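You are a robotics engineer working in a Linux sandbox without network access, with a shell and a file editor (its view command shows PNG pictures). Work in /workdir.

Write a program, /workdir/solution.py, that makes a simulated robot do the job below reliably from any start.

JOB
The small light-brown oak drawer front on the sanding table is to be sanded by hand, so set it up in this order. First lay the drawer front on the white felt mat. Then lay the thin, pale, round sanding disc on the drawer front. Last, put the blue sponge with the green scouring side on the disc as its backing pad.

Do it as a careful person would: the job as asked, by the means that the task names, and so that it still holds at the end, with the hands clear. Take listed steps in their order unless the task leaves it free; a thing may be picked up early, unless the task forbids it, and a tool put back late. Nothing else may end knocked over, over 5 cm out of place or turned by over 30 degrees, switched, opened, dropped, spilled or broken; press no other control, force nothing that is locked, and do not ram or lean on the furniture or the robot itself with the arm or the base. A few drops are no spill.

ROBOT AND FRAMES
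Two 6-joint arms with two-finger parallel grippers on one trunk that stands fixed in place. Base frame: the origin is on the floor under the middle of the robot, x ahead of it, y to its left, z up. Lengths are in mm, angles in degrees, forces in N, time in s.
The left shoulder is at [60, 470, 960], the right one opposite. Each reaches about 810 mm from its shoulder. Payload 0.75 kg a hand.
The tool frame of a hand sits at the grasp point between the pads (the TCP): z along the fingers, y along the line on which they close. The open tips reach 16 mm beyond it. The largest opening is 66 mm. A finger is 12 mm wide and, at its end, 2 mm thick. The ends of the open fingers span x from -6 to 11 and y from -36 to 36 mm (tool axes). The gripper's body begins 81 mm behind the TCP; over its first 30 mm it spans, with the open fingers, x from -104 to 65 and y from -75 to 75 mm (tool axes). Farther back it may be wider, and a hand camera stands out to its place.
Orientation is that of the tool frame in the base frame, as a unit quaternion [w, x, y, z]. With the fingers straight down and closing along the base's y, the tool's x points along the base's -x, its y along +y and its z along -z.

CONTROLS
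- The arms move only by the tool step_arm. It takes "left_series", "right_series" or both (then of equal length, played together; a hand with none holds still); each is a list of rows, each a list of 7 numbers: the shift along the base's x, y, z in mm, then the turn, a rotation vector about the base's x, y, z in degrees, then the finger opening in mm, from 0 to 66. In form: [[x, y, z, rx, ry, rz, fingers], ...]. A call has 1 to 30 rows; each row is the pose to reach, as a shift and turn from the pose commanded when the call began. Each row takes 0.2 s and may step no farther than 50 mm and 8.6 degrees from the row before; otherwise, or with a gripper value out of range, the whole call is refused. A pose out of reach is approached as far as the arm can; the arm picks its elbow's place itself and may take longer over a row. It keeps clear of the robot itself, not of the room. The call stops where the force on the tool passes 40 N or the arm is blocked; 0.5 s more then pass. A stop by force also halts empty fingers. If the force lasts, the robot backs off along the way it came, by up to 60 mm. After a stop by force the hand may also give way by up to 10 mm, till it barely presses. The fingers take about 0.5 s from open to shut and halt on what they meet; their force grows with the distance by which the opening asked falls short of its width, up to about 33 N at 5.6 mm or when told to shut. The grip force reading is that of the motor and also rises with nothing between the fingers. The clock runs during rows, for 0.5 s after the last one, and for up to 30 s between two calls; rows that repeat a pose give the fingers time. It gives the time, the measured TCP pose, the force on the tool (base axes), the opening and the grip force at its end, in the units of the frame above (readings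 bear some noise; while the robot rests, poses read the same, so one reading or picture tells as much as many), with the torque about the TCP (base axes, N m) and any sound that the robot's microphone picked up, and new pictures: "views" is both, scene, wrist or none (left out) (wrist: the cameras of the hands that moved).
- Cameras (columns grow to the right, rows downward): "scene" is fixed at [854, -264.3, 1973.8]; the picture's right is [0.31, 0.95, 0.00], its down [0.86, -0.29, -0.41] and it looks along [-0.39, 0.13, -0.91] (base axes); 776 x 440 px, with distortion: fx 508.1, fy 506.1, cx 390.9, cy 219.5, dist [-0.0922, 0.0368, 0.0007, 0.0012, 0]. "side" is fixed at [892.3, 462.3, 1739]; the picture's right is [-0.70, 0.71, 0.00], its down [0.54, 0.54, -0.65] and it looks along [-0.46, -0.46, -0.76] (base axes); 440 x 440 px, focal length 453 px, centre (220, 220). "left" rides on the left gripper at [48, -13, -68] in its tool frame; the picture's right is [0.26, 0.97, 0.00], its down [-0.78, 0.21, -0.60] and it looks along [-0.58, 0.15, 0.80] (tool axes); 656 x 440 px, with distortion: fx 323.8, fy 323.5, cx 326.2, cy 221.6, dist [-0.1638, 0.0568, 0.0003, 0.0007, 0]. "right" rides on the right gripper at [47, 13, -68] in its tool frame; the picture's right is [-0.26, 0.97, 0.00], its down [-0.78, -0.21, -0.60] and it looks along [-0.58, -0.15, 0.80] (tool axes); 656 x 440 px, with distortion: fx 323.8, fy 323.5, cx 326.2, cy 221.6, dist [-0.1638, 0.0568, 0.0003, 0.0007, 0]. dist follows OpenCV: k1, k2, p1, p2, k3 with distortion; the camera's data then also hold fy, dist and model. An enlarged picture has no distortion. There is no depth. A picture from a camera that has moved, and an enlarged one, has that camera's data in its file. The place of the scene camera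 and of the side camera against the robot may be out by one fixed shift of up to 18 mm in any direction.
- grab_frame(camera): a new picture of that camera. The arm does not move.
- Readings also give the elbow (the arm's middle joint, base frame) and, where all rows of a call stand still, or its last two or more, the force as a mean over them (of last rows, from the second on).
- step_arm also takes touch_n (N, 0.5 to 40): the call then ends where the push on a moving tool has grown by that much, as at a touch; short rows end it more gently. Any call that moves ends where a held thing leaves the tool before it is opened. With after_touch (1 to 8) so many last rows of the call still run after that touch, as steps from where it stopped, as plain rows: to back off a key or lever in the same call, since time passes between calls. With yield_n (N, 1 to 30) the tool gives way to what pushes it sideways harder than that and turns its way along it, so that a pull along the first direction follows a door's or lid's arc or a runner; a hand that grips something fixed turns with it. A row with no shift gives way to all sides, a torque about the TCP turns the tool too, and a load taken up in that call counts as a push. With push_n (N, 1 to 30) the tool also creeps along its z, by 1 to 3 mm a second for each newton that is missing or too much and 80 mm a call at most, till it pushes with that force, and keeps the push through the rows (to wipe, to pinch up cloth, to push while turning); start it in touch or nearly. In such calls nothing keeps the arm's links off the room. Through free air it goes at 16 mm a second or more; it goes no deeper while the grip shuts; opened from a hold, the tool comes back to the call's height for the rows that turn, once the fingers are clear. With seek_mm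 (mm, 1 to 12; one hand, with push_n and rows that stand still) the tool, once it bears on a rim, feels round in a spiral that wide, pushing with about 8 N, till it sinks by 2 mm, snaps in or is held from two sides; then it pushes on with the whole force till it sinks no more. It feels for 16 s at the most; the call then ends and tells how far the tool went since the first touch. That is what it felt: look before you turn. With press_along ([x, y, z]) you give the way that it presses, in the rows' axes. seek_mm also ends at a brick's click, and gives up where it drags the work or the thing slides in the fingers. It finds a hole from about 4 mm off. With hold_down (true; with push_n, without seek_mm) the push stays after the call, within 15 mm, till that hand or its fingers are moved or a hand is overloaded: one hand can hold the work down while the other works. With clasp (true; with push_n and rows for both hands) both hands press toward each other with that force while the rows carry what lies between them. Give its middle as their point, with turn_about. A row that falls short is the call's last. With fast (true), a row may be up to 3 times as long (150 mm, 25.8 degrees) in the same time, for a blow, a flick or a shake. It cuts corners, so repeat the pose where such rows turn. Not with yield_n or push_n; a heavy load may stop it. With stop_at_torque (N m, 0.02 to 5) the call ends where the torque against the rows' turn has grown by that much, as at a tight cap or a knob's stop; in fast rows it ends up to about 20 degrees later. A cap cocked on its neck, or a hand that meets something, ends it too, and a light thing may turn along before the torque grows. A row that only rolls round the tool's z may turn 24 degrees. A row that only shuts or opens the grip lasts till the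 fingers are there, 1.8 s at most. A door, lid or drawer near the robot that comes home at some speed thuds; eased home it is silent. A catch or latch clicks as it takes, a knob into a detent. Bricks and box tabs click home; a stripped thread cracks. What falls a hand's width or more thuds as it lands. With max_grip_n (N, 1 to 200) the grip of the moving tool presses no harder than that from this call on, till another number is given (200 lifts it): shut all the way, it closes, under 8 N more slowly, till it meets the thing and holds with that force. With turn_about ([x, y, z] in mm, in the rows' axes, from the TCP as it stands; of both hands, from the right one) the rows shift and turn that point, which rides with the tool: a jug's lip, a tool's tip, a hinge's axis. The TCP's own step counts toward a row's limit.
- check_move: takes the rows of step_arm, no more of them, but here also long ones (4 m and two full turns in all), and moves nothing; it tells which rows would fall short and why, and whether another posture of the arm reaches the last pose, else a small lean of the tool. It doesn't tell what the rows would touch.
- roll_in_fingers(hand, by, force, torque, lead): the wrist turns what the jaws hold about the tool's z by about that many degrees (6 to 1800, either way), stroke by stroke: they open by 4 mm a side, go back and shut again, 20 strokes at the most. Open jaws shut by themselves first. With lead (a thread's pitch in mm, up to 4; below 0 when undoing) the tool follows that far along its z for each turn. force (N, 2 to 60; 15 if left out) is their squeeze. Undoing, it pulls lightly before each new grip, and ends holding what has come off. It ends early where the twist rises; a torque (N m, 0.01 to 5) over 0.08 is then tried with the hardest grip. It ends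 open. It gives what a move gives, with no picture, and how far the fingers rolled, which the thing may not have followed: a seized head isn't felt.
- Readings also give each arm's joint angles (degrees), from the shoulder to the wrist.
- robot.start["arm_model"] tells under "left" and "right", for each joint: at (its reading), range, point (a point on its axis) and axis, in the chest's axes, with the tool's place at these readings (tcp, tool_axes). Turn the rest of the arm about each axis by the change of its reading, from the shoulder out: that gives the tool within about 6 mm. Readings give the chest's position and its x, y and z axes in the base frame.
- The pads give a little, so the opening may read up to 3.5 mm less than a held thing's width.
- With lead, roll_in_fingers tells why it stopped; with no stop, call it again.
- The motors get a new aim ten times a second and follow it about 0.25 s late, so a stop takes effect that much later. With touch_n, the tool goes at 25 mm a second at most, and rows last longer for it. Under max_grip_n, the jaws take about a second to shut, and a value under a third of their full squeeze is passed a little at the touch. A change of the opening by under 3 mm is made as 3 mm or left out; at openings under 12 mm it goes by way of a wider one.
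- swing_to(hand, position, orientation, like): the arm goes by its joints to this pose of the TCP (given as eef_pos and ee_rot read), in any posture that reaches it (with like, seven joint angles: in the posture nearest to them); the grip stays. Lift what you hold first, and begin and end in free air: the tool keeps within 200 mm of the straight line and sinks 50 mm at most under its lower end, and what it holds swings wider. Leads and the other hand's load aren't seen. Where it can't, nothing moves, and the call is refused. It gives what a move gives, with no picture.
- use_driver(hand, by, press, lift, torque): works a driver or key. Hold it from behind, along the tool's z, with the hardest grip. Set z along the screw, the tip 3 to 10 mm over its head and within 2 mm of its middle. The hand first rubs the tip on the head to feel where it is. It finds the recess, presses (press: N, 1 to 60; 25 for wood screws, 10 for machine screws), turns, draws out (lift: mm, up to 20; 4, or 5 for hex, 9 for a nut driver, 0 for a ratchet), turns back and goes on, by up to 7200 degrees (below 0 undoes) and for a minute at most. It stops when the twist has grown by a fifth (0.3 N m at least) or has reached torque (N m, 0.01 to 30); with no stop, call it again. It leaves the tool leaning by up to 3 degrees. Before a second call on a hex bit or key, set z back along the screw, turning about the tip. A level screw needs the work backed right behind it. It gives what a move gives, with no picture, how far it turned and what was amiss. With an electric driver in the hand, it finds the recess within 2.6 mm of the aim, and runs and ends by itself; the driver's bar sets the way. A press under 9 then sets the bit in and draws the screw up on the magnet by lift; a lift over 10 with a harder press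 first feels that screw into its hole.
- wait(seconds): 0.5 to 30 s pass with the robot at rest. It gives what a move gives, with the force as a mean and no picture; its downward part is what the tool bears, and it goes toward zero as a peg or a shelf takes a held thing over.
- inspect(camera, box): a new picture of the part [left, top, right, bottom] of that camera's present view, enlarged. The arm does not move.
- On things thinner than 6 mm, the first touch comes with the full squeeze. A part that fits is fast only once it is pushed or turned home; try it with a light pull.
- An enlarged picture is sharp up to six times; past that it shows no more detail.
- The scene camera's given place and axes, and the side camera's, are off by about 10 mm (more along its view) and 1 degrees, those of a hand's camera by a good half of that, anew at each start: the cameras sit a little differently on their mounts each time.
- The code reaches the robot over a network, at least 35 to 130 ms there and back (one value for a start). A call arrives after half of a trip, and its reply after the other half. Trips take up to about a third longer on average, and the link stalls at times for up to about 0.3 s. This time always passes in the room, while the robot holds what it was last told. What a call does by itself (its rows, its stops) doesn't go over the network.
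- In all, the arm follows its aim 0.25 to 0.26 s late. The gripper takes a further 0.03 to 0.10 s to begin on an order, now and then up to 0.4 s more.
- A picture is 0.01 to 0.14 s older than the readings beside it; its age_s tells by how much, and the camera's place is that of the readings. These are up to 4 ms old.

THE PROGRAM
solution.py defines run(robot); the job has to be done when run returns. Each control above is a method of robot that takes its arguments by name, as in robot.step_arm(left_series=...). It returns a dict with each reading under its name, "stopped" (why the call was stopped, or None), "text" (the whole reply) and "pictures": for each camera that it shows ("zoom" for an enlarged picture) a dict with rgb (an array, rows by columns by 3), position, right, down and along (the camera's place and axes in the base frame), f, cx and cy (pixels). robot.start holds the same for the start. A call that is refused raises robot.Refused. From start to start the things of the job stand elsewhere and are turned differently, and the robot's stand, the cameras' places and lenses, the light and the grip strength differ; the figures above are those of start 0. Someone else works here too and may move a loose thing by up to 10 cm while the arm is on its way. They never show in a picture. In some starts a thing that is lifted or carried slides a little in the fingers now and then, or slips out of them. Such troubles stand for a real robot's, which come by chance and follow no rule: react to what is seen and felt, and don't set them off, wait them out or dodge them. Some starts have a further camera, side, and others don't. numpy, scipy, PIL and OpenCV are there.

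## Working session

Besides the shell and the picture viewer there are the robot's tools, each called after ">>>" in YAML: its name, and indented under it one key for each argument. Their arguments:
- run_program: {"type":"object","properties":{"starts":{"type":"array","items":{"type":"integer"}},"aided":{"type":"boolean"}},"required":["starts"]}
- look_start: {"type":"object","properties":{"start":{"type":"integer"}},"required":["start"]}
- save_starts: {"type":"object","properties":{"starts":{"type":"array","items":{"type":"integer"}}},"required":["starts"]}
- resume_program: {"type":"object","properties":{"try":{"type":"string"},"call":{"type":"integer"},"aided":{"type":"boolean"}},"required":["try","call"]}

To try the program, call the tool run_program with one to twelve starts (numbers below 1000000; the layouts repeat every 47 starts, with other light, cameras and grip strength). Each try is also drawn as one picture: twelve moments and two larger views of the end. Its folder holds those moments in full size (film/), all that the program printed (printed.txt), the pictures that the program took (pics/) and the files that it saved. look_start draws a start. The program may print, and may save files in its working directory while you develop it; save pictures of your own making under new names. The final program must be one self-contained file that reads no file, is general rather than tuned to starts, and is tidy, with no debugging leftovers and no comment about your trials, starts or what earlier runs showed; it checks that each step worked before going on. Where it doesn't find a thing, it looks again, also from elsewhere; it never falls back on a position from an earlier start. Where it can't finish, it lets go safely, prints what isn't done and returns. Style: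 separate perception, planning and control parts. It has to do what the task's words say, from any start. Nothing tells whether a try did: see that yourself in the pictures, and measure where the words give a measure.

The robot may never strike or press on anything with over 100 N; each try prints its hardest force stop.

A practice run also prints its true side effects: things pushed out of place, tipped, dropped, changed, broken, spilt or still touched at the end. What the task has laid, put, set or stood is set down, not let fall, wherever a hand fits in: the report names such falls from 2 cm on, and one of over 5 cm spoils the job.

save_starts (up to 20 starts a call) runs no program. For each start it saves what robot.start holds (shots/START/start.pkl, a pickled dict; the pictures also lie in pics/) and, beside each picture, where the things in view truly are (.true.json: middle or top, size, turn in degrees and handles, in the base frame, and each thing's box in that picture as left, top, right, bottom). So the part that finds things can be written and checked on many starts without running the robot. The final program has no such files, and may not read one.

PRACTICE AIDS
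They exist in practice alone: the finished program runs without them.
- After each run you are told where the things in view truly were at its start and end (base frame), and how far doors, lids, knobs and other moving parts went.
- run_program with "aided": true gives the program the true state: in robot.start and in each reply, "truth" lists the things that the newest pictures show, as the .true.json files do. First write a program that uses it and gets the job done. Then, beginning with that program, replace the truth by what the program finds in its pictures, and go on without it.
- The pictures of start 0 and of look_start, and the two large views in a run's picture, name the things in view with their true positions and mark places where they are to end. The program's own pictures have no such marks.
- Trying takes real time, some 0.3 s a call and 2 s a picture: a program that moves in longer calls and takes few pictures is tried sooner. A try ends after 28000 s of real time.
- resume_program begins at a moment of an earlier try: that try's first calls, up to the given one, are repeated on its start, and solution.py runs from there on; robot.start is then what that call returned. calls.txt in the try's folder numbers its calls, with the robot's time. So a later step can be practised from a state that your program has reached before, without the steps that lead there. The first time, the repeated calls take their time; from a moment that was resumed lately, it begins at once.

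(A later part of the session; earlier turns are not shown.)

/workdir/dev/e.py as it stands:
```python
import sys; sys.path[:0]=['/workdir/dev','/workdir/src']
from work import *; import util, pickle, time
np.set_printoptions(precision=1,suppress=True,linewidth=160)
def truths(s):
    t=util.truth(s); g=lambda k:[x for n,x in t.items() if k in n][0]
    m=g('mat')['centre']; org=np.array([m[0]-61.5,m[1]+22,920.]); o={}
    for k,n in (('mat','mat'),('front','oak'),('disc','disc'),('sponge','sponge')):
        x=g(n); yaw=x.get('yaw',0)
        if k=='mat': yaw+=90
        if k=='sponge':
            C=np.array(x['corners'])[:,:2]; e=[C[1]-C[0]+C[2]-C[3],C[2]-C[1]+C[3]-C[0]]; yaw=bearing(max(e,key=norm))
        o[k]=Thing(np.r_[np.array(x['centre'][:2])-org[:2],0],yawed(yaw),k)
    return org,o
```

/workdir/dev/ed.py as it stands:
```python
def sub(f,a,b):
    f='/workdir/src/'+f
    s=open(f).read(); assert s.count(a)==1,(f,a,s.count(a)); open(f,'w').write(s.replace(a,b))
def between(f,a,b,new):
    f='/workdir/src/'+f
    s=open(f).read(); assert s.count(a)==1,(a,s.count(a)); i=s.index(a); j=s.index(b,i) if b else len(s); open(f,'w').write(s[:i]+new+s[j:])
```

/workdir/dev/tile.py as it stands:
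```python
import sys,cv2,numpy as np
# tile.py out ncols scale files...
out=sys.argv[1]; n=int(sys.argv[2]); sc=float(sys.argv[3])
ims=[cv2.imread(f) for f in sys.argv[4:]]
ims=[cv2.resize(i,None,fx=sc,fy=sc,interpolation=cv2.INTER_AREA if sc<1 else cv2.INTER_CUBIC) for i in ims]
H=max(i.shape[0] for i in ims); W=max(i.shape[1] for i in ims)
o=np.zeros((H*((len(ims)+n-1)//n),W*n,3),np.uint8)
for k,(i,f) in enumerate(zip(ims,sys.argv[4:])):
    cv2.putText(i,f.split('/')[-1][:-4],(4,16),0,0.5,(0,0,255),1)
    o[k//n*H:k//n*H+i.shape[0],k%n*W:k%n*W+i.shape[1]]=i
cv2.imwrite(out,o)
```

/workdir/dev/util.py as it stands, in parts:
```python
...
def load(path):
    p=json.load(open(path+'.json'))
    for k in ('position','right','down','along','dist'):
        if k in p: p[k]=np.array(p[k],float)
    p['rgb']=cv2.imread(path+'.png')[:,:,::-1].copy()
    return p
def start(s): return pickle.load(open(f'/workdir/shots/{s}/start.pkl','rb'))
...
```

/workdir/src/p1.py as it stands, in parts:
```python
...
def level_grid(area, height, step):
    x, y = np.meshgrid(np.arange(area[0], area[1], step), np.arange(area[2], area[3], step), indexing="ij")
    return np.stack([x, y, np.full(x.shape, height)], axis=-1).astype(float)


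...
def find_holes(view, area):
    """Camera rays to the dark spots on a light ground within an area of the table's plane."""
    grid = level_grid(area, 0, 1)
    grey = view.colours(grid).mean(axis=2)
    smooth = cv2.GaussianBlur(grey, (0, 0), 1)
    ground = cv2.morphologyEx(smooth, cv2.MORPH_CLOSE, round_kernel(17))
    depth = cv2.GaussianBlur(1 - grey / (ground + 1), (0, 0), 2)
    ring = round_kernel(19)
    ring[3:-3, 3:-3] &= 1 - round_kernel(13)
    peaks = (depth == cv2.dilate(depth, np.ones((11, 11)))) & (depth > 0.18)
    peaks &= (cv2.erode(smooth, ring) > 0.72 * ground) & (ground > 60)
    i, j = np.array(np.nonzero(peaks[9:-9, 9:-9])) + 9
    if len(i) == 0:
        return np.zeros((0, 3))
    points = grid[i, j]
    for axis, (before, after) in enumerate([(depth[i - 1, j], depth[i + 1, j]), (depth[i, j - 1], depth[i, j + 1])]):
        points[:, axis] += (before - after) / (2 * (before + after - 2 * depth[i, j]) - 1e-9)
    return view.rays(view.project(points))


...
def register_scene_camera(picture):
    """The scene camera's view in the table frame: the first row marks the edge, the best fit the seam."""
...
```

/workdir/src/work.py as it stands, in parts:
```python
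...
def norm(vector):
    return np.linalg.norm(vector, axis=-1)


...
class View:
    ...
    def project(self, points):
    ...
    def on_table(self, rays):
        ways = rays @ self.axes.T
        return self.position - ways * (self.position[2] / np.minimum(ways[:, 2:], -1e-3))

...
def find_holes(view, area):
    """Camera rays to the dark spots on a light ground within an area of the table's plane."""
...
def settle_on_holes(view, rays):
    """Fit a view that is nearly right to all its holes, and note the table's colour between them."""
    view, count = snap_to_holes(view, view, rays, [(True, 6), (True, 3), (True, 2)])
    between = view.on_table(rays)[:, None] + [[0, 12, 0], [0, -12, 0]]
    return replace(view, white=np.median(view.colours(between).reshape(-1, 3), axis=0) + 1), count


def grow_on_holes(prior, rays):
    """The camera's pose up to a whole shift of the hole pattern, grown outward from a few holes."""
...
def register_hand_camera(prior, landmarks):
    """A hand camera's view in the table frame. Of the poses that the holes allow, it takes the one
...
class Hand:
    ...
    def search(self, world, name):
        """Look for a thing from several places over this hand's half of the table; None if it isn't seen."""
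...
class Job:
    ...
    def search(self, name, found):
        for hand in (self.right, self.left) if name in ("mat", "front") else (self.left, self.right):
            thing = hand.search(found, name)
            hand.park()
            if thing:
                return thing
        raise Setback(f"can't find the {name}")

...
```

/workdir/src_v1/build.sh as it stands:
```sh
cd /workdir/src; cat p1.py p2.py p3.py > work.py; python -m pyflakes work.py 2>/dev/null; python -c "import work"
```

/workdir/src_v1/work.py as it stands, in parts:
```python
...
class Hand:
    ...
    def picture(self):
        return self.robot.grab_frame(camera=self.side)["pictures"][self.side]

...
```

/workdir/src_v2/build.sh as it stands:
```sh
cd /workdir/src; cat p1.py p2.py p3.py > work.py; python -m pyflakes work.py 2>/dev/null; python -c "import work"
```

```bash
cd /workdir; python dev/summ.py 027 | cut -c1-200 | awk '!seen[$0]++' | grep -v "can't find" ; grep -n -A12 "STEP rake" runs/027_start9/dbg.txt | cut -c1-150 | tail -3; ls runs/027_start2/ runs/027_start2/pics | head -30
```

```text
027_start0 drag_front carry_front rake_disc carry_disc push_disc put_sponge put_sponge | f-m [  1. -17.] d-f [5. 6.] s-d [-5.  2.] z [16. 25. 43.]
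   faults [['disc_dy', 35]]
      #137 push_disc front moved [ -2. -17.   1.]
      #155 STOP stopped in row 1 (left hand): the held thing left 
      #168 put_sponge disc moved [ 3. -5.  0.]
      #169 put_sponge disc moved [5. 0. 0.]
027_start1 drag_front carry_front rake_disc carry_disc push_disc put_sponge | f-m [ -2. -14.] d-f [ 4. 14.] s-d [0. 1.] z [16. 25. 43.]
   faults [['disc_dy', 62]]
      #133 push_disc front moved [ -4. -13.   2.]
027_start2 drag_front carry_front rake_disc carry_disc search search search search search search search search search search search | f-m [ 1. -1.] d-f [-1. 86.] s-d [ -1. 338.] z [16. 23. 16.]
   faults [['disc_dy', 90]]
027_start3 drag_front carry_front carry_front rake_disc carry_disc search search search search push_disc search search search search search search | f-m [ 1. -2.] d-f [ -2. 119.] s-d [ 50. 413.] z [16
   faults [['disc_dy', 118]]
      #37 Setback: the right hand's camera doesn't see the table
      #247 Setback: the disc isn't where it was
027_start4 drag_front carry_front rake_disc carry_disc put_sponge | f-m [28. -3.] d-f [-3. -1.] s-d [-4.  8.] z [16. 28. 45.]
   faults [['drop', 'front', -110]]
      #48 carry_front mat moved [-29.   3.   0.]
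027_start5 drag_front carry_front rake_disc carry_disc put_sponge | f-m [22. -2.] d-f [2. 1.] s-d [-3. -2.] z [16. 27. 45.]
   faults [['drop', 'front', -60]]
      #51 carry_front mat moved [-21.   1.   0.]
027_start6 drag_front carry_front rake_disc carry_disc put_sponge | f-m [ 0. -5.] d-f [ 5. -1.] s-d [1. 2.] z [16. 27. 45.]
   faults [['drop', 'disc', 130]]
027_start7 drag_front carry_front rake_disc carry_disc put_sponge put_sponge | f-m [ 1. -1.] d-f [0. 1.] s-d [0. 3.] z [17. 28. 45.]
   faults [['drop', 'sponge', 130]]
      #143 Setback: the left hand has lost its hold
027_start8 drag_front carry_front rake_disc carry_disc put_sponge put_sponge | f-m [-1. -1.] d-f [-2.  0.] s-d [-3.  6.] z [16. 27. 45.]
   faults [['drop', 'sponge', 85]]
      #146 Setback: the left hand has lost its hold
027_start9 drag_front carry_front rake_disc carry_disc put_sponge | f-m [0. 0.] d-f [3. 0.] s-d [2. 2.] z [16. 27. 45.]
   faults [['short', 50]]
027_start10 search drag_front carry_front rake_disc rake_disc carry_disc put_sponge | f-m [ 1. -2.] d-f [-1.  0.] s-d [-1.  0.] z [16. 28. 45.]
   faults [['blind', 'disc', 2]]
027_start11 search drag_front carry_front rake_disc carry_disc put_sponge | f-m [1. 1.] d-f [3. 0.] s-d [ 1. -4.] z [16. 28. 45.]
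   faults [['blind', 'front', 2]]
78-  follow C err [2.7 0.1 8.1] #80 t82.2 l tip [ 85.9 147.4   4.3] op 40.0 gf 0.1 F [ 14 -10  -2] q [ 38  20  96 -41  37  66]
79-  follow   err [-2.4  0.3 -1.6] #81 t83.4 l tip [ 84.8 147.6  26.6] op 40.0 gf 0.0 F [ 0  0 -8] q [ 38  19  93 -37  41  61]
80-  follow   err [-0.5  1.7  0.5] #82 t85.4 l tip [217.1 149.   38.5] op 40.0 gf 0.0 F [-20  12  -3] q [ 30  41  53 -24  53  38]
runs/027_start2/:
calls.txt
dbg.txt
film
film.png
log.pkl
pics
printed.txt
solution.py

runs/027_start2/pics:
000_left.json
000_left.png
000_right.json
000_right.png
000_scene.json
000_scene.png
000_side.json
000_side.png
003_scene.json
003_scene.png
004_zoom.json
004_zoom.png
005_zoom.json
005_zoom.png
006_zoom.json
006_zoom.png
007_zoom.json
007_zoom.png
010_right.json
```

```bash
cd /workdir; cat > dev/spz.py <<'E'
import sys,glob,pickle,numpy as np,re
for d in sorted(glob.glob(f'/workdir/runs/{sys.argv[1]}_start*'),key=lambda d:int(d.split('start')[1])):
    L=pickle.load(open(d+'/log.pkl','rb')); txt=open(d+'/dbg.txt').read()
    m=re.search(r'STEP put_sponge #(\d+)',txt)
    if not m: continue
    o=[]; last=None
    for n,k,kw,r in L['calls']:
        if n<int(m.group(1)): continue
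        for t in r.get('truth') or []:
            if 'sponge' in t['name']:
                z=t.get('foot_top_z'); v=(round(t['centre'][1]-L['org'][1]+22),round(t['centre'][2]-936),round(z[0]-920) if z else None,t.get('tilt'))
                if v!=last: o.append(f"{n}:y{v[0]},z{v[1]},f{v[2]},t{v[3]}")
                last=v
    print(d.split('/')[-1],' '.join(o[:12]))
E
python dev/spz.py 027; grep -n -A40 "STEP put_sponge" runs/027_start0/dbg.txt | cut -c1-170 | head -32; grep -B8 "doesn't see the table" runs/027_start3/dbg.txt | cut -c1-170
```

```text
139:STEP put_sponge #146 t140.8
140-  fingers (66,) #147 t143.7 l tip [-175.   412.5  192.2] op 65.7 gf 0.1 F [10 -1  6] q [  0 -24 101   0 103   0]
141-  travel #148 t145.2 l tip [ 55.  324.5 135. ] op 65.7 gf 0.0 F [-14   3  -7] q [10  3 88  3 65 -7] 
142-  look #149 True jump [-0.4 -0.3 -0.2] [-0. -0.  0.] res [-0.2 -0.  -0.3] q0 [ 1.   0.2 -0.6 -2.9 -1.2 -1.1]
143-  reach 1 err [-1.1 -0.   3.4] #150 t146.9 l tip [ 71.1 318.1  65.4] op 65.7 gf 0.0 F [4 1 8] q [10  7 96  3 52 -8]
144-  look #151 True jump [-0.1 -0.1 -0.1] [-0. -0.  0.] res [-0.3 -0.2 -0.2] q0 [ 0.9  0.2 -0.5 -2.9 -1.2 -1.1]
145-  confirm #152 sponge [105.2 297.4   0. ] yaw -61.8 exp [105.2 297.4   0. ] 1.00 22.0 true [105.5 296. ] z[32.] yaw None tilt None
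146-  reach 1 err [ 0.4 -0.4 -0.7] #153 t148.4 l tip [ 72.6 317.7  41.3] op 65.7 gf 0.0 F [4 0 6] q [10  9 98  3 48 -8]
147-  reach 1 err [-0.6 -0.4  0.1] #154 t150.0 l tip [ 71.5 317.7  10.3] op 65.7 gf 0.0 F [ 3 -1  7] q [ 10  10 102   5  43 -10]
148-  fingers (12,) #157 t154.0 l tip [ 72.1 317.6   9.2] op 14.1 gf 12.6 F [-7 -1 -3] q [ 10  11 102   5  42 -10]
149-  reach 3 err [-1.   0.6 -2.7] #160 t157.4 l tip [ 71.2 318.8  47.5] op 13.5 gf 10.5 F [ 3 -1  8] q [10  8 98  4 50 -8]
150-  reach 1 err [-0.1  0.7 -4. ] #161 t159.6 l tip [ 55.4 176.7  46.2] op 13.5 gf 10.9 F [-12   8  -2] q [27 12 95  2 44 -3]
151-  confirm #162 disc [ 58.  -30.9  26.5] yaw -90.0 exp [ 58.  -31.   26.5] 1.00 30.0 true [ 57.5 -31. ] z[20. 30.] yaw -139.0 tilt 3
152-  reach 1 err [ 0.  -0.6 -2.9] #163 t160.7 l tip [ 55.5 175.4  78.4] op 13.5 gf 10.9 F [-1  0 -9] q [27 10 90  2 50 -3]
153-  reach 1 err [ 0.6 -0.8 -0.1] #164 t163.2 l tip [36.   4.7 81.2] op 13.5 gf 11.5 F [-15  15  -6] q [43 24 72  0 49 -1]
154-  confirm #165 sponge [ 61.3 -40.3  77.6] yaw -93.3 exp [ 56.7 -29.8  77.6] 0.43 9.9 true [ 54.5 -27. ] z[115.] yaw None tilt None
155-  reach 2 err [0.2 1.4 0.5] #167 t165.1 l tip [31.  17.4 81.7] op 13.5 gf 11.0 F [-2 -1 -7] q [42 21 76  2 48 -3]
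156-  follow C err [-0.5  1.3  2. ] #168 t167.8 l tip [30.6 18.7 39.8] op 13.3 gf 10.6 F [ 4 -2  8] q [42 22 82  2 41 -3]
157-  let_go (66, 4) #169 t171.6 l tip [31.1 18.6 40.9] op 65.5 gf 0.2 F [ 4 -4 -3] q [42 22 82  2 41 -3]
158-  follow   err [ 1.8 -1.3  5.4] #170 t173.2 l tip [23.9 25.9 90.2] op 65.5 gf 0.0 F [ -1   1 -10] q [42 18 79  2 47 -2]
159-  follow   err [ 1.3  0.6 -0.2] #171 t174.2 l tip [ 25.2  26.5 129.8] op 65.5 gf 0.0 F [ 0  1 -9] q [42 18 72  1 54 -2]
160-  travel #172 t175.9 l tip [-172.9  410.9  191.9] op 65.5 gf 0.0 F [ 9 -1  8] q [  0 -24 101   0 102   0] 
161-  confirm #177 front [ 62.4 -41.1   5.5] yaw -0.8 exp [ 61.6 -39.7   5.5] 0.85 36.0 true [ 62.5 -41. ] z[ 5. 26.] yaw -1.0 tilt 0
162-SURVEY #172-179 t175.9
163-    mat [ 60.9 -21.8   0. ] yaw 0.0 true [ 60.5 -24. ] z[-1.  7.] yaw -90.0 tilt 90
164-    front [ 62.4 -41.1   5.5] yaw -0.8 true [ 62.5 -41. ] z[ 5. 26.] yaw -1.0 tilt 0
165-    disc [ 66.8 -36.1  26.5] yaw -90.0 true [ 65.5 -36. ] z[20. 30.] yaw -140.0 tilt 3
166-    sponge [ 55.  -19.4  28.5] yaw -89.2 true [ 54.5 -20. ] z[60.] yaw None tilt None
167:STEP put_sponge #179 t175.9
168-  fingers (66,) #180 t178.6 l tip [-174.6  411.7  191.3] op 65.5 gf 0.0 F [ 8 -1  4] q [  0 -24 101   0 103   0]
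169-  travel #181 t180.4 l tip [ 24.2  27.4 135.2] op 65.5 gf 0.0 F [-17  15 -10] q [42 27 53  1 75 -2] 
170-  look #182 True jump [-0.  -0.2  0. ] [0. 0. 0.] res [ 0.4 -0.2  0.5] q0 [ 0.9  0.2 -0.5 -2.8 -1.2 -1.1]
STEP carry_front #30 t24.2
  fingers (48,) #31 t26.6 r tip [-106.9 -488.3  196.1] op 47.9 gf 0.0 F [10  0  5] q [  0 -24 101   0 103   0]
  travel #32 t30.8 r tip [ -29.3 -331.9  137.7] op 47.9 gf 0.1 F [ 2 -1  8] q [  63  -16  151   71  -73 -130] 
  look #33 False jump [0. 0. 0.] [0. 0. 0.] res [0. 0. 0.] q0 [-0.2  0.2  0.3  3.1  2.2  0.8]
  reach 1 err [ 0.2 -0.6  3. ] #34 t32.1 r tip [ -29.5 -331.8   88. ] op 47.9 gf 0.0 F [2 0 8] q [  63   -4  154   68  -78 -117]
  look #35 False jump [0. 0. 0.] [0. 0. 0.] res [0. 0. 0.] q0 [-0.2  0.2  0.3  3.1  2.2  0.8]
  let_go (48, 66) #36 t33.5 r tip [ -30.1 -331.6   87.8] op 47.9 gf 0.0 F [  1   4 -13] q [  64   -4  154   68  -78 -117]
  follow   err [ 0.6 -1.7  1.4] #37 t35.7 r tip [ -99.8 -331.5   89.4] op 47.9 gf 0.0 F [  6  11 -10] q [  85   -8  158   88  -88 -119]
PRINT #37 Setback: the right hand's camera doesn't see the tableTraceback (most recent call last):
  File "/workdir/dev/spz.py", line 3, in <module>
    L=pickle.load(open(d+'/log.pkl','rb')); txt=open(d+'/dbg.txt').read()
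ModuleNotFoundError: No module named 'work'
```

```bash
cd /workdir; a=$(ls runs/027_start2/pics/*scene.png | tail -1); b=$(ls runs/027_start3/pics/*scene.png | tail -1); python - <<E
from PIL import Image
ims=[Image.open(f).crop((330,130,650,350)).resize((640,440),Image.BICUBIC) for f in ("$a","$b")]
o=Image.new('RGB',(1280,440)); [o.paste(i,(640*k,0)) for k,i in enumerate(ims)]; o.save('dev/t.png')
E
```

```text
(no output)
```

View /workdir/dev/t.png

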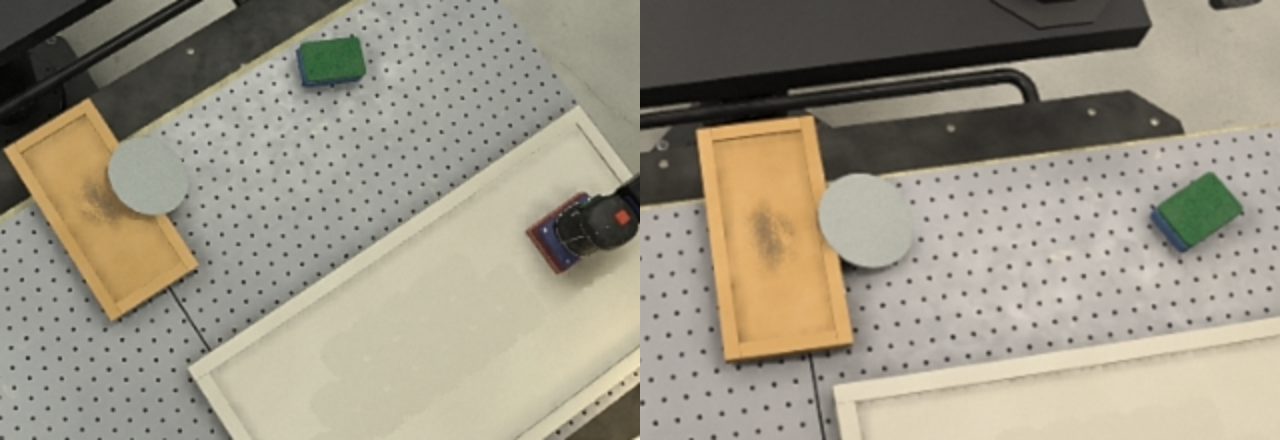

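```bash
cd /workdir; sed -i "1a sys.path.insert(0,'/workdir/src')" dev/spz.py; python dev/spz.py 027 | cut -c1-260; python - <<'E'
import glob,re,numpy as np
out=[]
for f in sorted(glob.glob('/workdir/runs/02[2-7]_start*/dbg.txt')):
    for m in re.finditer(r'confirm #\d+ sponge \[([^\]]*)\] yaw (\S+) exp \[([^\]]*)\] (\S+) (\S+) true \[([^\]]*)\] z\[([^\]]*)\]',open(f).read()):
        p,e,t=[np.array(m.group(i).split(),float) for i in (1,3,6)]
        if e[2]>40: out.append((float(m.group(4)),float(m.group(5)),*(p[:2]-t),*(e[:2]-t),e[2],float(m.group(7))))
np.set_printoptions(precision=1,suppress=True,linewidth=200)
for o in sorted(out): print('%.2f %4.1f | fit err %5.1f %5.1f | exp err %5.1f %5.1f | z %5.1f top %5.1f'%o)
E
```

```text
027_start0 146:y318,z0,fNone,tNone 155:y317,z1,fNone,tNone 157:y318,z1,fNone,tNone 158:y323,z34,fNone,tNone 159:y317,z33,fNone,tNone 160:y319,z22,fNone,tNone 161:y172,z22,fNone,tNone 163:y171,z53,fNone,tNone 164:y-5,z59,fNone,tNone 166:y5,z50,fNone,tNone 167:y
027_start1 143:y378,z0,fNone,tNone 152:y380,z0,fNone,tNone 153:y381,z35,fNone,tNone 154:y161,z43,fNone,tNone 156:y161,z71,fNone,tNone 157:y1,z72,fNone,tNone 158:y1,z73,fNone,tNone 159:y2,z73,fNone,tNone 160:y1,z30,fNone,tNone 161:y-1,z27,fNone,tNone
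027_start4 135:y410,z0,fNone,tNone 144:y412,z0,fNone,tNone 145:y413,z41,fNone,tNone 146:y179,z43,fNone,tNone 147:y178,z43,fNone,tNone 148:y178,z71,fNone,tNone 149:y10,z75,fNone,tNone 151:y10,z71,fNone,tNone 152:y12,z79,fNone,tNone 153:y12,z34,fNone,tNone 154:y
027_start5 128:y447,z0,fNone,tNone 137:y446,z1,fNone,tNone 138:y446,z44,fNone,tNone 139:y166,z47,fNone,tNone 141:y165,z76,fNone,tNone 142:y5,z76,fNone,tNone 143:y3,z82,fNone,tNone 145:y2,z79,fNone,tNone 146:y2,z35,fNone,tNone 147:y-2,z29,fNone,tNone
027_start6 120:y438,z0,fNone,tNone 129:y439,z0,fNone,tNone 130:y440,z39,fNone,tNone 131:y171,z43,fNone,tNone 133:y173,z68,fNone,tNone 134:y173,z74,fNone,tNone 135:y-1,z74,fNone,tNone 136:y-1,z73,fNone,tNone 137:y0,z73,fNone,tNone 138:y0,z76,fNone,tNone 139:y1,
027_start7 123:y501,z0,fNone,tNone 132:y501,z1,fNone,tNone 133:y500,z39,fNone,tNone 134:y154,z42,fNone,tNone 135:y153,z42,fNone,tNone 136:y154,z72,fNone,tNone 137:y107,z69,fNone,tNone 138:y115,z0,fNone,tNone 161:y117,z1,fNone,tNone 162:y117,z39,fNone,tNone 163
027_start8 124:y385,z0,fNone,tNone 133:y388,z1,fNone,tNone 134:y388,z33,fNone,tNone 135:y387,z40,fNone,tNone 136:y175,z44,fNone,tNone 138:y176,z69,fNone,tNone 139:y175,z75,fNone,tNone 140:y40,z80,fNone,tNone 141:y24,z29,fNone,tNone 166:y27,z30,fNone,tNone 167:
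027_start9 137:y399,z0,fNone,tNone 146:y399,z1,fNone,tNone 147:y400,z42,fNone,tNone 148:y164,z51,fNone,tNone 150:y165,z72,fNone,tNone 151:y163,z81,fNone,tNone 152:y5,z81,fNone,tNone 154:y0,z84,fNone,tNone 155:y4,z73,fNone,tNone 156:y4,z79,fNone,tNone 157:y4,z4
027_start10 155:y482,z0,fNone,tNone 164:y484,z1,fNone,tNone 165:y483,z38,fNone,tNone 166:y157,z38,fNone,tNone 167:y157,z37,fNone,tNone 168:y158,z66,fNone,tNone 169:y4,z63,fNone,tNone 170:y4,z65,fNone,tNone 171:y4,z74,fNone,tNone 172:y4,z73,fNone,tNone 174:y2,z
027_start11 140:y436,z0,fNone,tNone 149:y439,z0,fNone,tNone 150:y439,z37,fNone,tNone 151:y168,z40,fNone,tNone 152:y167,z40,fNone,tNone 153:y164,z69,fNone,tNone 154:y6,z75,fNone,tNone 156:y5,z75,fNone,tNone 157:y6,z32,fNone,tNone 158:y-2,z29,fNone,tNone
0.25  1.0 | fit err   0.2   2.2 | exp err   0.9  -1.5 | z  57.6 top  91.0
0.32  1.0 | fit err   0.1  -6.6 | exp err   3.7  -5.8 | z  74.5 top 114.0
0.34  1.0 | fit err  -2.3  -3.9 | exp err   2.6  -3.6 | z  57.3 top  94.0
0.34  1.0 | fit err   4.2   1.0 | exp err   1.0  -1.8 | z  57.1 top  92.0
0.34  1.0 | fit err   5.1  -0.3 | exp err   2.2  -3.8 | z  76.6 top 111.0
0.38  6.0 | fit err   2.5   2.4 | exp err   0.5   1.0 | z  54.3 top  88.0
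0.39  2.0 | fit err   2.7  -0.5 | exp err   0.9  -0.7 | z  55.3 top  91.0
0.39  3.9 | fit err   0.3  -3.4 | exp err   2.7  -2.4 | z  75.5 top 108.0
0.39  5.0 | fit err   1.0   0.9 | exp err   0.9  -1.2 | z  63.3 top  94.0
0.39  5.9 | fit err   0.5  -3.3 | exp err   2.5  -2.2 | z  80.4 top 106.0
0.41 11.0 | fit err  -2.0  -1.3 | exp err  -0.5  -2.8 | z  61.6 top  95.0
0.43  9.9 | fit err   6.8 -13.3 | exp err   2.2  -2.8 | z  77.6 top 115.0
0.45 11.0 | fit err  -1.6  -1.2 | exp err   1.1  -1.0 | z  56.3 top  89.0
0.45 11.0 | fit err   2.0   1.9 | exp err   0.5  -0.2 | z  58.7 top  93.0
0.46  2.0 | fit err  -3.1   0.0 | exp err  -1.7   2.3 | z  56.3 top  90.0
0.46  8.9 | fit err   4.8   0.6 | exp err   3.5  -3.7 | z  79.0 top 113.0
0.46 11.0 | fit err   0.2   1.9 | exp err   0.7   0.1 | z  55.9 top  90.0
0.48 12.0 | fit err   1.1   1.8 | exp err   1.1  -2.6 | z  56.7 top  93.0
0.50 13.0 | fit err   1.6   1.0 | exp err  -0.2   0.9 | z  53.3 top  84.0
0.52 12.0 | fit err   4.7   0.7 | exp err   1.6  -1.7 | z  57.2 top  92.0
0.54 11.0 | fit err   4.4  -0.4 | exp err   0.4  -1.8 | z  53.7 top  90.0
0.54 13.0 | fit err  -1.2  -1.2 | exp err   2.0   0.4 | z  55.9 top  89.0
0.55 11.0 | fit err  -3.7   1.2 | exp err  -1.0   1.2 | z  55.6 top  88.0
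0.55 11.0 | fit err  -0.6  -2.3 | exp err  -0.3  -3.5 | z  63.4 top  98.0
0.55 11.9 | fit err   0.0  -5.5 | exp err   0.5  -2.3 | z  74.0 top 109.0
0.55 15.0 | fit err  -2.9  -3.7 | exp err  -3.7   2.7 | z  59.0 top  95.0
0.59 11.9 | fit err   0.1  -4.8 | exp err   1.6  -2.7 | z  77.5 top 110.0
0.61 11.0 | fit err  -2.8  24.3 | exp err  -2.7  26.3 | z  53.7 top  89.0
0.61 12.8 | fit err  -0.7  -2.5 | exp err   0.0  -0.1 | z  77.9 top 122.0
0.61 13.0 | fit err   3.3   1.9 | exp err   1.2  -1.2 | z  57.9 top  93.0
0.64 12.0 | fit err   5.7  -1.8 | exp err   3.5  -4.7 | z  57.5 top  92.0
0.66 13.9 | fit err   4.6  -1.2 | exp err   3.2  -4.2 | z  76.9 top 117.0
0.70 13.0 | fit err  -2.1  -0.8 | exp err  -2.5   1.0 | z  60.7 top  96.0
0.71 14.8 | fit err  -0.5  -1.7 | exp err  -1.5  -0.6 | z  77.3 top 121.0
```

```bash
cd /workdir/dev; cat > d_.py <<'E'
from e import *
L=pickle.load(open('/workdir/runs/027_start3/log.pkl','rb'))
for n,prior,lm,tr in L['looks'][:9]:
    x, y = prior.position[:2] + 120 * prior.axes[:2, 2]
    rays = find_holes(prior, (x - 260, x + 260, y - 260, y + 260)); v=grow_on_holes(prior,rays)
    view,c=register_hand_camera(prior,lm)
    print(n,len(rays),v is not None,prior.position,None if view is None else view.position-prior.position,c)
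E
python d_.py; cd ..; python dev/tile.py dev/t.png 2 0.8 runs/027_start3/pics/033_right.png runs/027_start3/pics/035_right.png; grep -n "look #" runs/027_start3/dbg.txt | head -9 | cut -c1-150
```

```text
10 55 True [ -13.6 -227.7  218.1] [ -5.8 -18.    8.2] True
13 97 False [   1.9 -288.   225.2] None False
15 71 True [  52.3 -290.9  156.1] [ 1.5  1.1 -0.5] True
33 21 False [-116.9 -370.8  122.8] None False
35 15 True [-117.2 -370.9   74.6] [ 3.8  6.9 -6.2] False
47 20 False [-117.2 -370.9  122.9] None False
49 16 True [-118.5 -370.2   75.1] [ 3.9  6.9 -6.1] True
83 98 True [-22.6 209.5 216.2] [-8.9 -9.9  3.1] True
86 85 True [  7.8 203.3 180.2] [ 0.1 -0.3  0.6] True
11:  look #10 True jump [-13.  -16.6   4. ] [-0.7  3.6  1.1] res [ 0.1 -0.1  0. ] q0 [-0.9  0.1  0.9  2.6  1.6  0.3]
15:  look #13 False jump [0. 0. 0.] [0. 0. 0.] res [0. 0. 0.] q0 [-0.9  0.1  0.9  2.6  1.6  0.3]
17:  look #15 True jump [ 1.3  1.3 -0.3] [-0.4  0.3 -0.2] res [ 0.2 -0.  -0.2] q0 [-0.2  0.2  0.3  3.1  2.2  0.8]
36:  look #33 False jump [0. 0. 0.] [0. 0. 0.] res [0. 0. 0.] q0 [-0.2  0.2  0.3  3.1  2.2  0.8]
38:  look #35 False jump [0. 0. 0.] [0. 0. 0.] res [0. 0. 0.] q0 [-0.2  0.2  0.3  3.1  2.2  0.8]
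52:  look #47 False jump [0. 0. 0.] [0. 0. 0.] res [0. 0. 0.] q0 [-0.2  0.2  0.3  3.1  2.2  0.8]
54:  look #49 True jump [ 4.1  7.9 -7.3] [-1.  -0.3  0.6] res [-0.1 -0.  -0.1] q0 [-0.7  0.1 -0.6  3.1  3.8  0.5]
83:  look #83 True jump [-8.6 -6.7  3.9] [-0.6 -0.3 -1.3] res [-0.  -0.1 -0. ] q0 [-0.1 -0.2  0.  -0.7  0.2  1.1]
87:  look #86 True jump [ 0.1 -0.7  0.7] [-0.1 -0.5  0.3] res [ 0.1 -0.   0. ] q0 [ 0.3 -0.2 -0.2 -1.2  0.2  1.4][ WARN:0@0.008] global loadsave.cpp:275 findDecoder imread_('runs/027_start3/pics/033_right.png'): can't open/read file: check file path/integrity
[ WARN:0@0.008] global loadsave.cpp:275 findDecoder imread_('runs/027_start3/pics/035_right.png'): can't open/read file: check file path/integrity
Traceback (most recent call last):
  File "/workdir/dev/tile.py", line 5, in <module>
    ims=[cv2.resize(i,None,fx=sc,fy=sc,interpolation=cv2.INTER_AREA if sc<1 else cv2.INTER_CUBIC) for i in ims]
         ~~~~~~~~~~^^^^^^^^^^^^^^^^^^^^^^^^^^^^^^^^^^^^^^^^^^^^^^^^^^^^^^^^^^^^^^^^^^^^^^^^^^^^^^
cv2.error: OpenCV(4.12.0) /io/opencv/modules/imgproc/src/resize.cpp:4208: error: (-215:Assertion failed) !ssize.empty() in function 'resize'
```

View /workdir/dev/t.png

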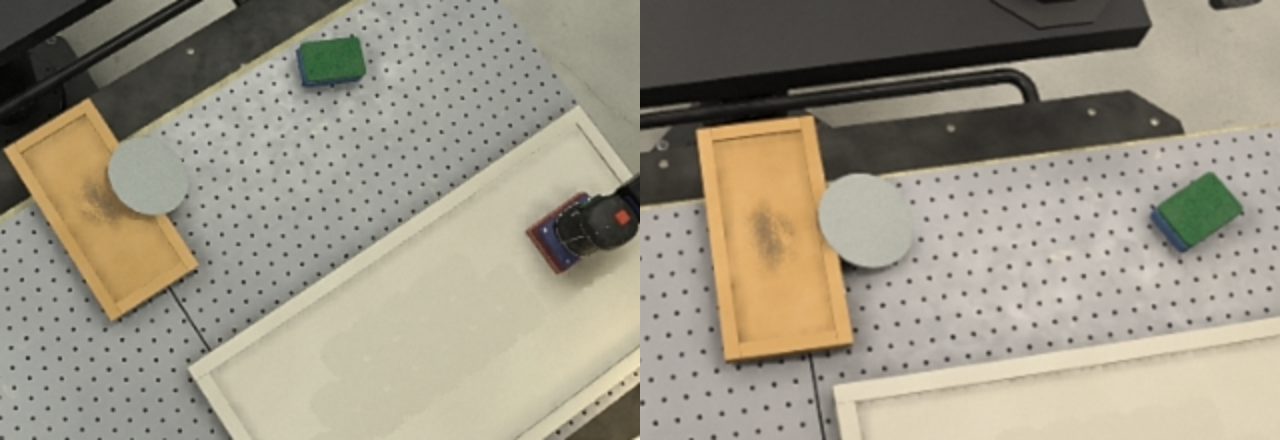

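```bash
cd /workdir/dev; cat > d_.py <<'E'
from e import *
L=pickle.load(open('/workdir/runs/027_start3/log.pkl','rb'))
ims=[]
for n,prior,lm,tr in L['looks'][:5]:
    if n in(10,): continue
    x, y = prior.position[:2] + 120 * prior.axes[:2, 2]
    rays = find_holes(prior, (x - 260, x + 260, y - 260, y + 260))
    im=prior.picture['rgb'].copy()
    for p in prior.project(prior.on_table(rays)): cv2.circle(im,tuple(int(round(a)) for a in p),5,(255,0,0),1)
    ims.append(im)
cv2.imwrite('t.png',np.vstack([np.hstack(ims[:2]),np.hstack(ims[2:4])])[...,::-1])
E
python d_.py
```

```text
(no output)
```

View /workdir/dev/t.png

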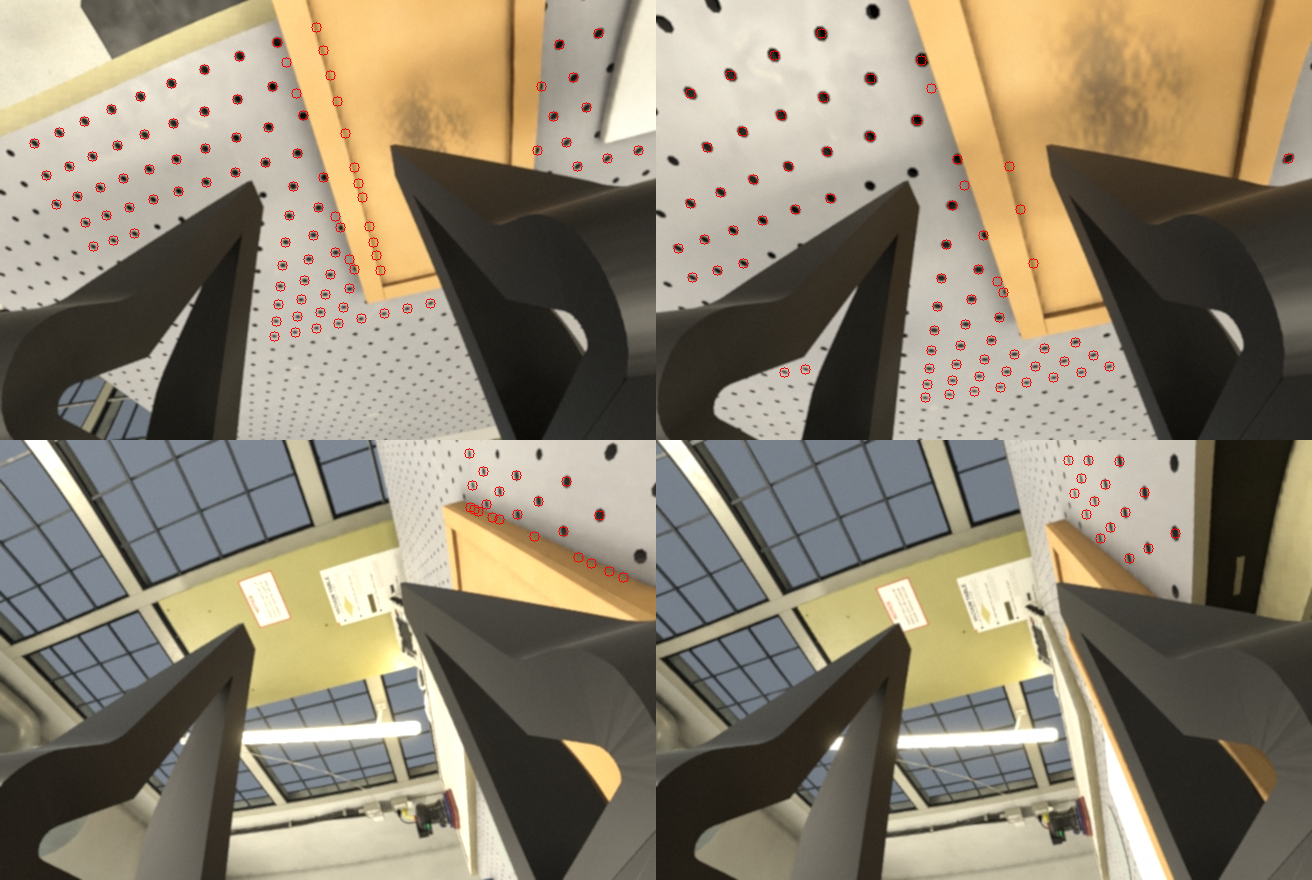

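```bash
cd /workdir/dev; cat > looks.py <<'E'
from e import *
import glob,collections,re
from multiprocessing import Pool
def one(d):
    L=pickle.load(open(d+'/log.pkl','rb')); txt=open(d+'/dbg.txt').read(); out=[]
    steps=[(int(n),s) for s,n in re.findall(r'STEP (\w+) #(\d+)',txt)]
    for n,prior,lm,tr in L['looks'][:30]:
        step=([s for m,s in steps if m<n] or ['-'])[-1]
        if step=='search': continue
        view,c=register_hand_camera(prior,lm)
        cnt=0
        if view is not None:
            x, y = prior.position[:2] + 120 * prior.axes[:2, 2]
            cnt=settle_on_holes(view,find_holes(prior,(x-260,x+260,y-260,y+260)))[1]
        out.append((step,'hi' if prior.position[2]>100 or 'carry' not in step else 'lo',view is not None,bool(c),cnt,0 if view is None else norm(view.position-prior.position),d[-12:],n))
    return out
if __name__=='__main__':
    ds=[d for p in sys.argv[1:] for d in sorted(glob.glob(f'/workdir/runs/{p}_start*'))]
    res=sum(Pool(2).map(one,ds),[])
    for k in sorted({r[:2] for r in res}):
        rs=[r for r in res if r[:2]==k]; c=[r[4] for r in rs if r[2]]
        print(k,len(rs),'fit',sum(r[2] for r in rs),'confirmed',sum(r[3] for r in rs),'holes',np.percentile(c,[0,10,50]),'max stray',max(r[5] for r in rs).round(1))
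E
time python looks.py 023 024 027
```

```text
('-', 'hi') 34 fit 34 confirmed 34 holes [45.  50.9 71. ] max stray 31.0
('carry_disc', 'hi') 35 fit 35 confirmed 30 holes [20.  25.4 33. ] max stray 5.1
('carry_disc', 'lo') 35 fit 35 confirmed 31 holes [17. 23. 27.] max stray 1.1
('carry_front', 'hi') 76 fit 68 confirmed 61 holes [12.  13.7 62. ] max stray 31.2
('carry_front', 'lo') 45 fit 41 confirmed 37 holes [12. 15. 19.] max stray 50.9
('drag_front', 'hi') 87 fit 82 confirmed 67 holes [12.  30.2 74. ] max stray 7.8
('push_disc', 'hi') 4 fit 4 confirmed 4 holes [47.  50.3 62.5] max stray 1.4
('put_sponge', 'hi') 75 fit 75 confirmed 75 holes [22. 33. 74.] max stray 3.2
('rake_disc', 'hi') 76 fit 76 confirmed 76 holes [32.  43.5 65.5] max stray 2.9
real	0m48.170s
user	1m20.541s
sys	0m6.117s
```

```bash
cd /workdir; cat > /tmp/e3.py <<'E'
from ed import *
sub('p1.py','''    """Camera rays to the dark spots on a light ground within an area of the table's plane."""
    grid = level_grid(area, 0, 1)
    grey = view.colours(grid).mean(axis=2)
''','''    """Camera rays to the dark spots on a light grey ground within an area of the table's plane."""
    grid = level_grid(area, 0, 1)
    colours = view.colours(grid)
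    grey, tint = colours.mean(axis=2), cv2.blur(colours, (15, 15))
''')
sub('p1.py','''& (ground > 60)
''','''& (ground > 60) & (tint[..., 2] > 0.62 * tint[..., 0])
''')
E
PYTHONPATH=/workdir/dev:$PYTHONPATH python /tmp/e3.py && sh src/build.sh; cd dev; cat >> looks.py <<'E'
    print('front strays confirmed',np.sort([r[5] for r in res if r[0]=='carry_front' and r[3] and r[4]<40]).round(0))
    print('unconfirmed',[(round(r[5]),r[4],r[1],r[6],r[7]) for r in res if r[0]=='carry_front' and r[2] and not r[3]])
E
python looks.py 023 024 027; cat > d_.py <<'E'
from e import *
r=[]
for s in range(34):
    st=pickle.load(open(f'/workdir/shots/{s}/start.pkl','rb')); org,W=truths(s)
    v=register_scene_camera(st['pictures']['scene']); r.append(v.white[2]/v.white[0])
print(np.sort(r).round(2).tolist())
E
python d_.py
```

```text
('-', 'hi') 34 fit 34 confirmed 34 holes [45.  50.9 71. ] max stray 31.0
('carry_disc', 'hi') 35 fit 35 confirmed 30 holes [20.  25.4 33. ] max stray 5.1
('carry_disc', 'lo') 35 fit 35 confirmed 31 holes [17. 23. 27.] max stray 1.1
('carry_front', 'hi') 76 fit 68 confirmed 64 holes [12.  13.7 62. ] max stray 31.2
('carry_front', 'lo') 45 fit 41 confirmed 39 holes [12. 15. 18.] max stray 50.9
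('drag_front', 'hi') 87 fit 85 confirmed 70 holes [12.  30.8 74. ] max stray 7.8
('push_disc', 'hi') 4 fit 4 confirmed 4 holes [47.  50.3 62.5] max stray 1.4
('put_sponge', 'hi') 75 fit 75 confirmed 75 holes [22. 33. 74.] max stray 3.2
('rake_disc', 'hi') 76 fit 76 confirmed 76 holes [32.  43.5 65.5] max stray 2.9
front strays confirmed [ 0.  0.  0.  0.  0.  0.  0.  0.  0.  0.  0.  1.  1.  1.  1.  1.  1.  1.  1.  1.  1.  1.  1.  1.  1.  1.  1.  1.  1.  1.  1.  2.  2.  2.  2.  2.  2.  2.  2.
  2.  3.  3.  3.  3.  3.  3.  3.  3.  3.  3.  4.  4.  4.  4.  4.  4.  5.  5.  6.  6.  6.  8.  8. 10. 11. 51. 51. 51.]
unconfirmed [(2, 17, 'hi', '/023_start15', 31), (1, 21, 'lo', '/023_start15', 33), (1, 18, 'hi', '/023_start20', 69), (3, 14, 'hi', '/023_start22', 32), (3, 14, 'hi', '/024_start31', 32), (10, 15, 'lo', 's/027_start3', 35)]
[0.8399999737739563, 0.8500000238418579, 0.8600000143051147, 0.8600000143051147, 0.8700000047683716, 0.8799999952316284, 0.8799999952316284, 0.8899999856948853, 0.8899999856948853, 0.8999999761581421, 0.8999999761581421, 0.8999999761581421, 0.9100000262260437, 0.9100000262260437, 0.9100000262260437, 0.9200000166893005, 0.9200000166893005, 0.9300000071525574, 0.9300000071525574, 0.9300000071525574, 0.9399999976158142, 0.9399999976158142, 0.949999988079071, 0.949999988079071, 0.9599999785423279, 0.9599999785423279, 0.9599999785423279, 0.9700000286102295, 0.9700000286102295, 0.9700000286102295, 0.9700000286102295, 0.9800000190734863, 0.9900000095367432, 1.0099999904632568]
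```

```bash
cd /workdir; grep -E "look #.* True jump" runs/02[2-7]_start*/dbg.txt | python -c "
import sys,re,numpy as np
for l in sys.stdin:
    j=np.array(re.search(r'jump \[([^\]]*)\]',l).group(1).split(),float); r=np.array(re.search(r'res \[([^\]]*)\]',l).group(1).split(),float)
    n=int(re.search(r'#(\d+)',l).group(1))
    if np.linalg.norm(r)>2.5 or (np.linalg.norm(j)>12 and n>14 and 'x' and np.linalg.norm(j)>22): print(l[5:150].strip())
"
```

```text
022_start10/dbg.txt:  look #63 True jump [ 16.   12.4 -15.2] [-1.9 -2.8  1.9] res [-0.   0.  -0.1] q0 [ 0.4  0.2 -0.4 -3.  -1.5 -1.7]
022_start2/dbg.txt:  look #60 True jump [-19.3  14.6 -16.6] [ 1.8  0.1 -0.4] res [-0.   0.1 -0. ] q0 [-0.4 -0.4  0.   1.6 -0.6  0.2]
022_start3/dbg.txt:  look #30 True jump [-19.6   3.   -2.3] [ 3.5 -3.3 -0.8] res [-2.7 -0.1  2.7] q0 [ 2.6  2.7  0.1 -0.3 -0.7  3.1]
023_start20/dbg.txt:  look #33 True jump [-1.1 -0.2 -0. ] [ 0.1 -0.1 -0. ] res [-49.1   0.2  -0.5] q0 [-0.4  0.2 -0.2  1.5  0.9  2.2]
023_start20/dbg.txt:  look #71 True jump [-0.9 -0.4  0. ] [ 0. -0. -0.] res [-49.4   0.   -0.4] q0 [-0.5  0.2 -0.1  1.7  0.9  2.2]
023_start20/dbg.txt:  look #103 True jump [11.9 24.5  8.9] [-0.8  0.2 -0.3] res [0. 0. 0.] q0 [-0.8 -0.1  0.2 -0.4  0.6 -0.6]
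023_start23/dbg.txt:  look #104 True jump [-21.4  -8.7   7. ] [-2.  -1.5  1.5] res [-0.1 -0.1 -0. ] q0 [ 1.7 -0.2  0.2 -2.6  0.5 -0.3]
023_start24/dbg.txt:  look #82 True jump [-17.7  -9.   12.3] [ 1.1  1.  -0.4] res [ 0. -0.  0.] q0 [ 0.2 -0.5 -0.   1.5  0.5  0.8]
024_start20/dbg.txt:  look #48 True jump [-0.9 -0.3  0.1] [ 0. -0. -0.] res [-49.7   0.1  -0.4] q0 [-0.4  0.2 -0.2  1.6  1.   2.3]
024_start20/dbg.txt:  look #83 True jump [11.9 24.4  8.8] [-0.7  0.2 -0.3] res [0. 0. 0.] q0 [-0.9 -0.1  0.1 -0.4  0.5 -0.6]
024_start31/dbg.txt:  look #67 True jump [  4.4 -18.6  16.7] [ 0.3 -1.9  2. ] res [-0. -0. -0.] q0 [ 1.2 -0.4 -0.7 -1.2 -0.5 -1. ]
024_start63/dbg.txt:  look #106 True jump [ 3.3 -2.3 27.6] [3.6 1.4 0.6] res [0.1 0.1 0. ] q0 [-0.3 -0.8 -0.6  3.7  0.1 -0.3]
027_start10/dbg.txt:  look #19 True jump [ 12.3  14.4 -15.2] [-1.   0.2 -2.4] res [ 0. -0. -0.] q0 [ 1.1  0.7 -0.1  0.9 -0.7 -1.3]
027_start2/dbg.txt:  look #65 True jump [-19.2  14.6 -16.7] [ 1.8  0.2 -0.4] res [-0.   0.1 -0. ] q0 [-0.3 -0.3  0.   1.6 -0.6  0.2]
```

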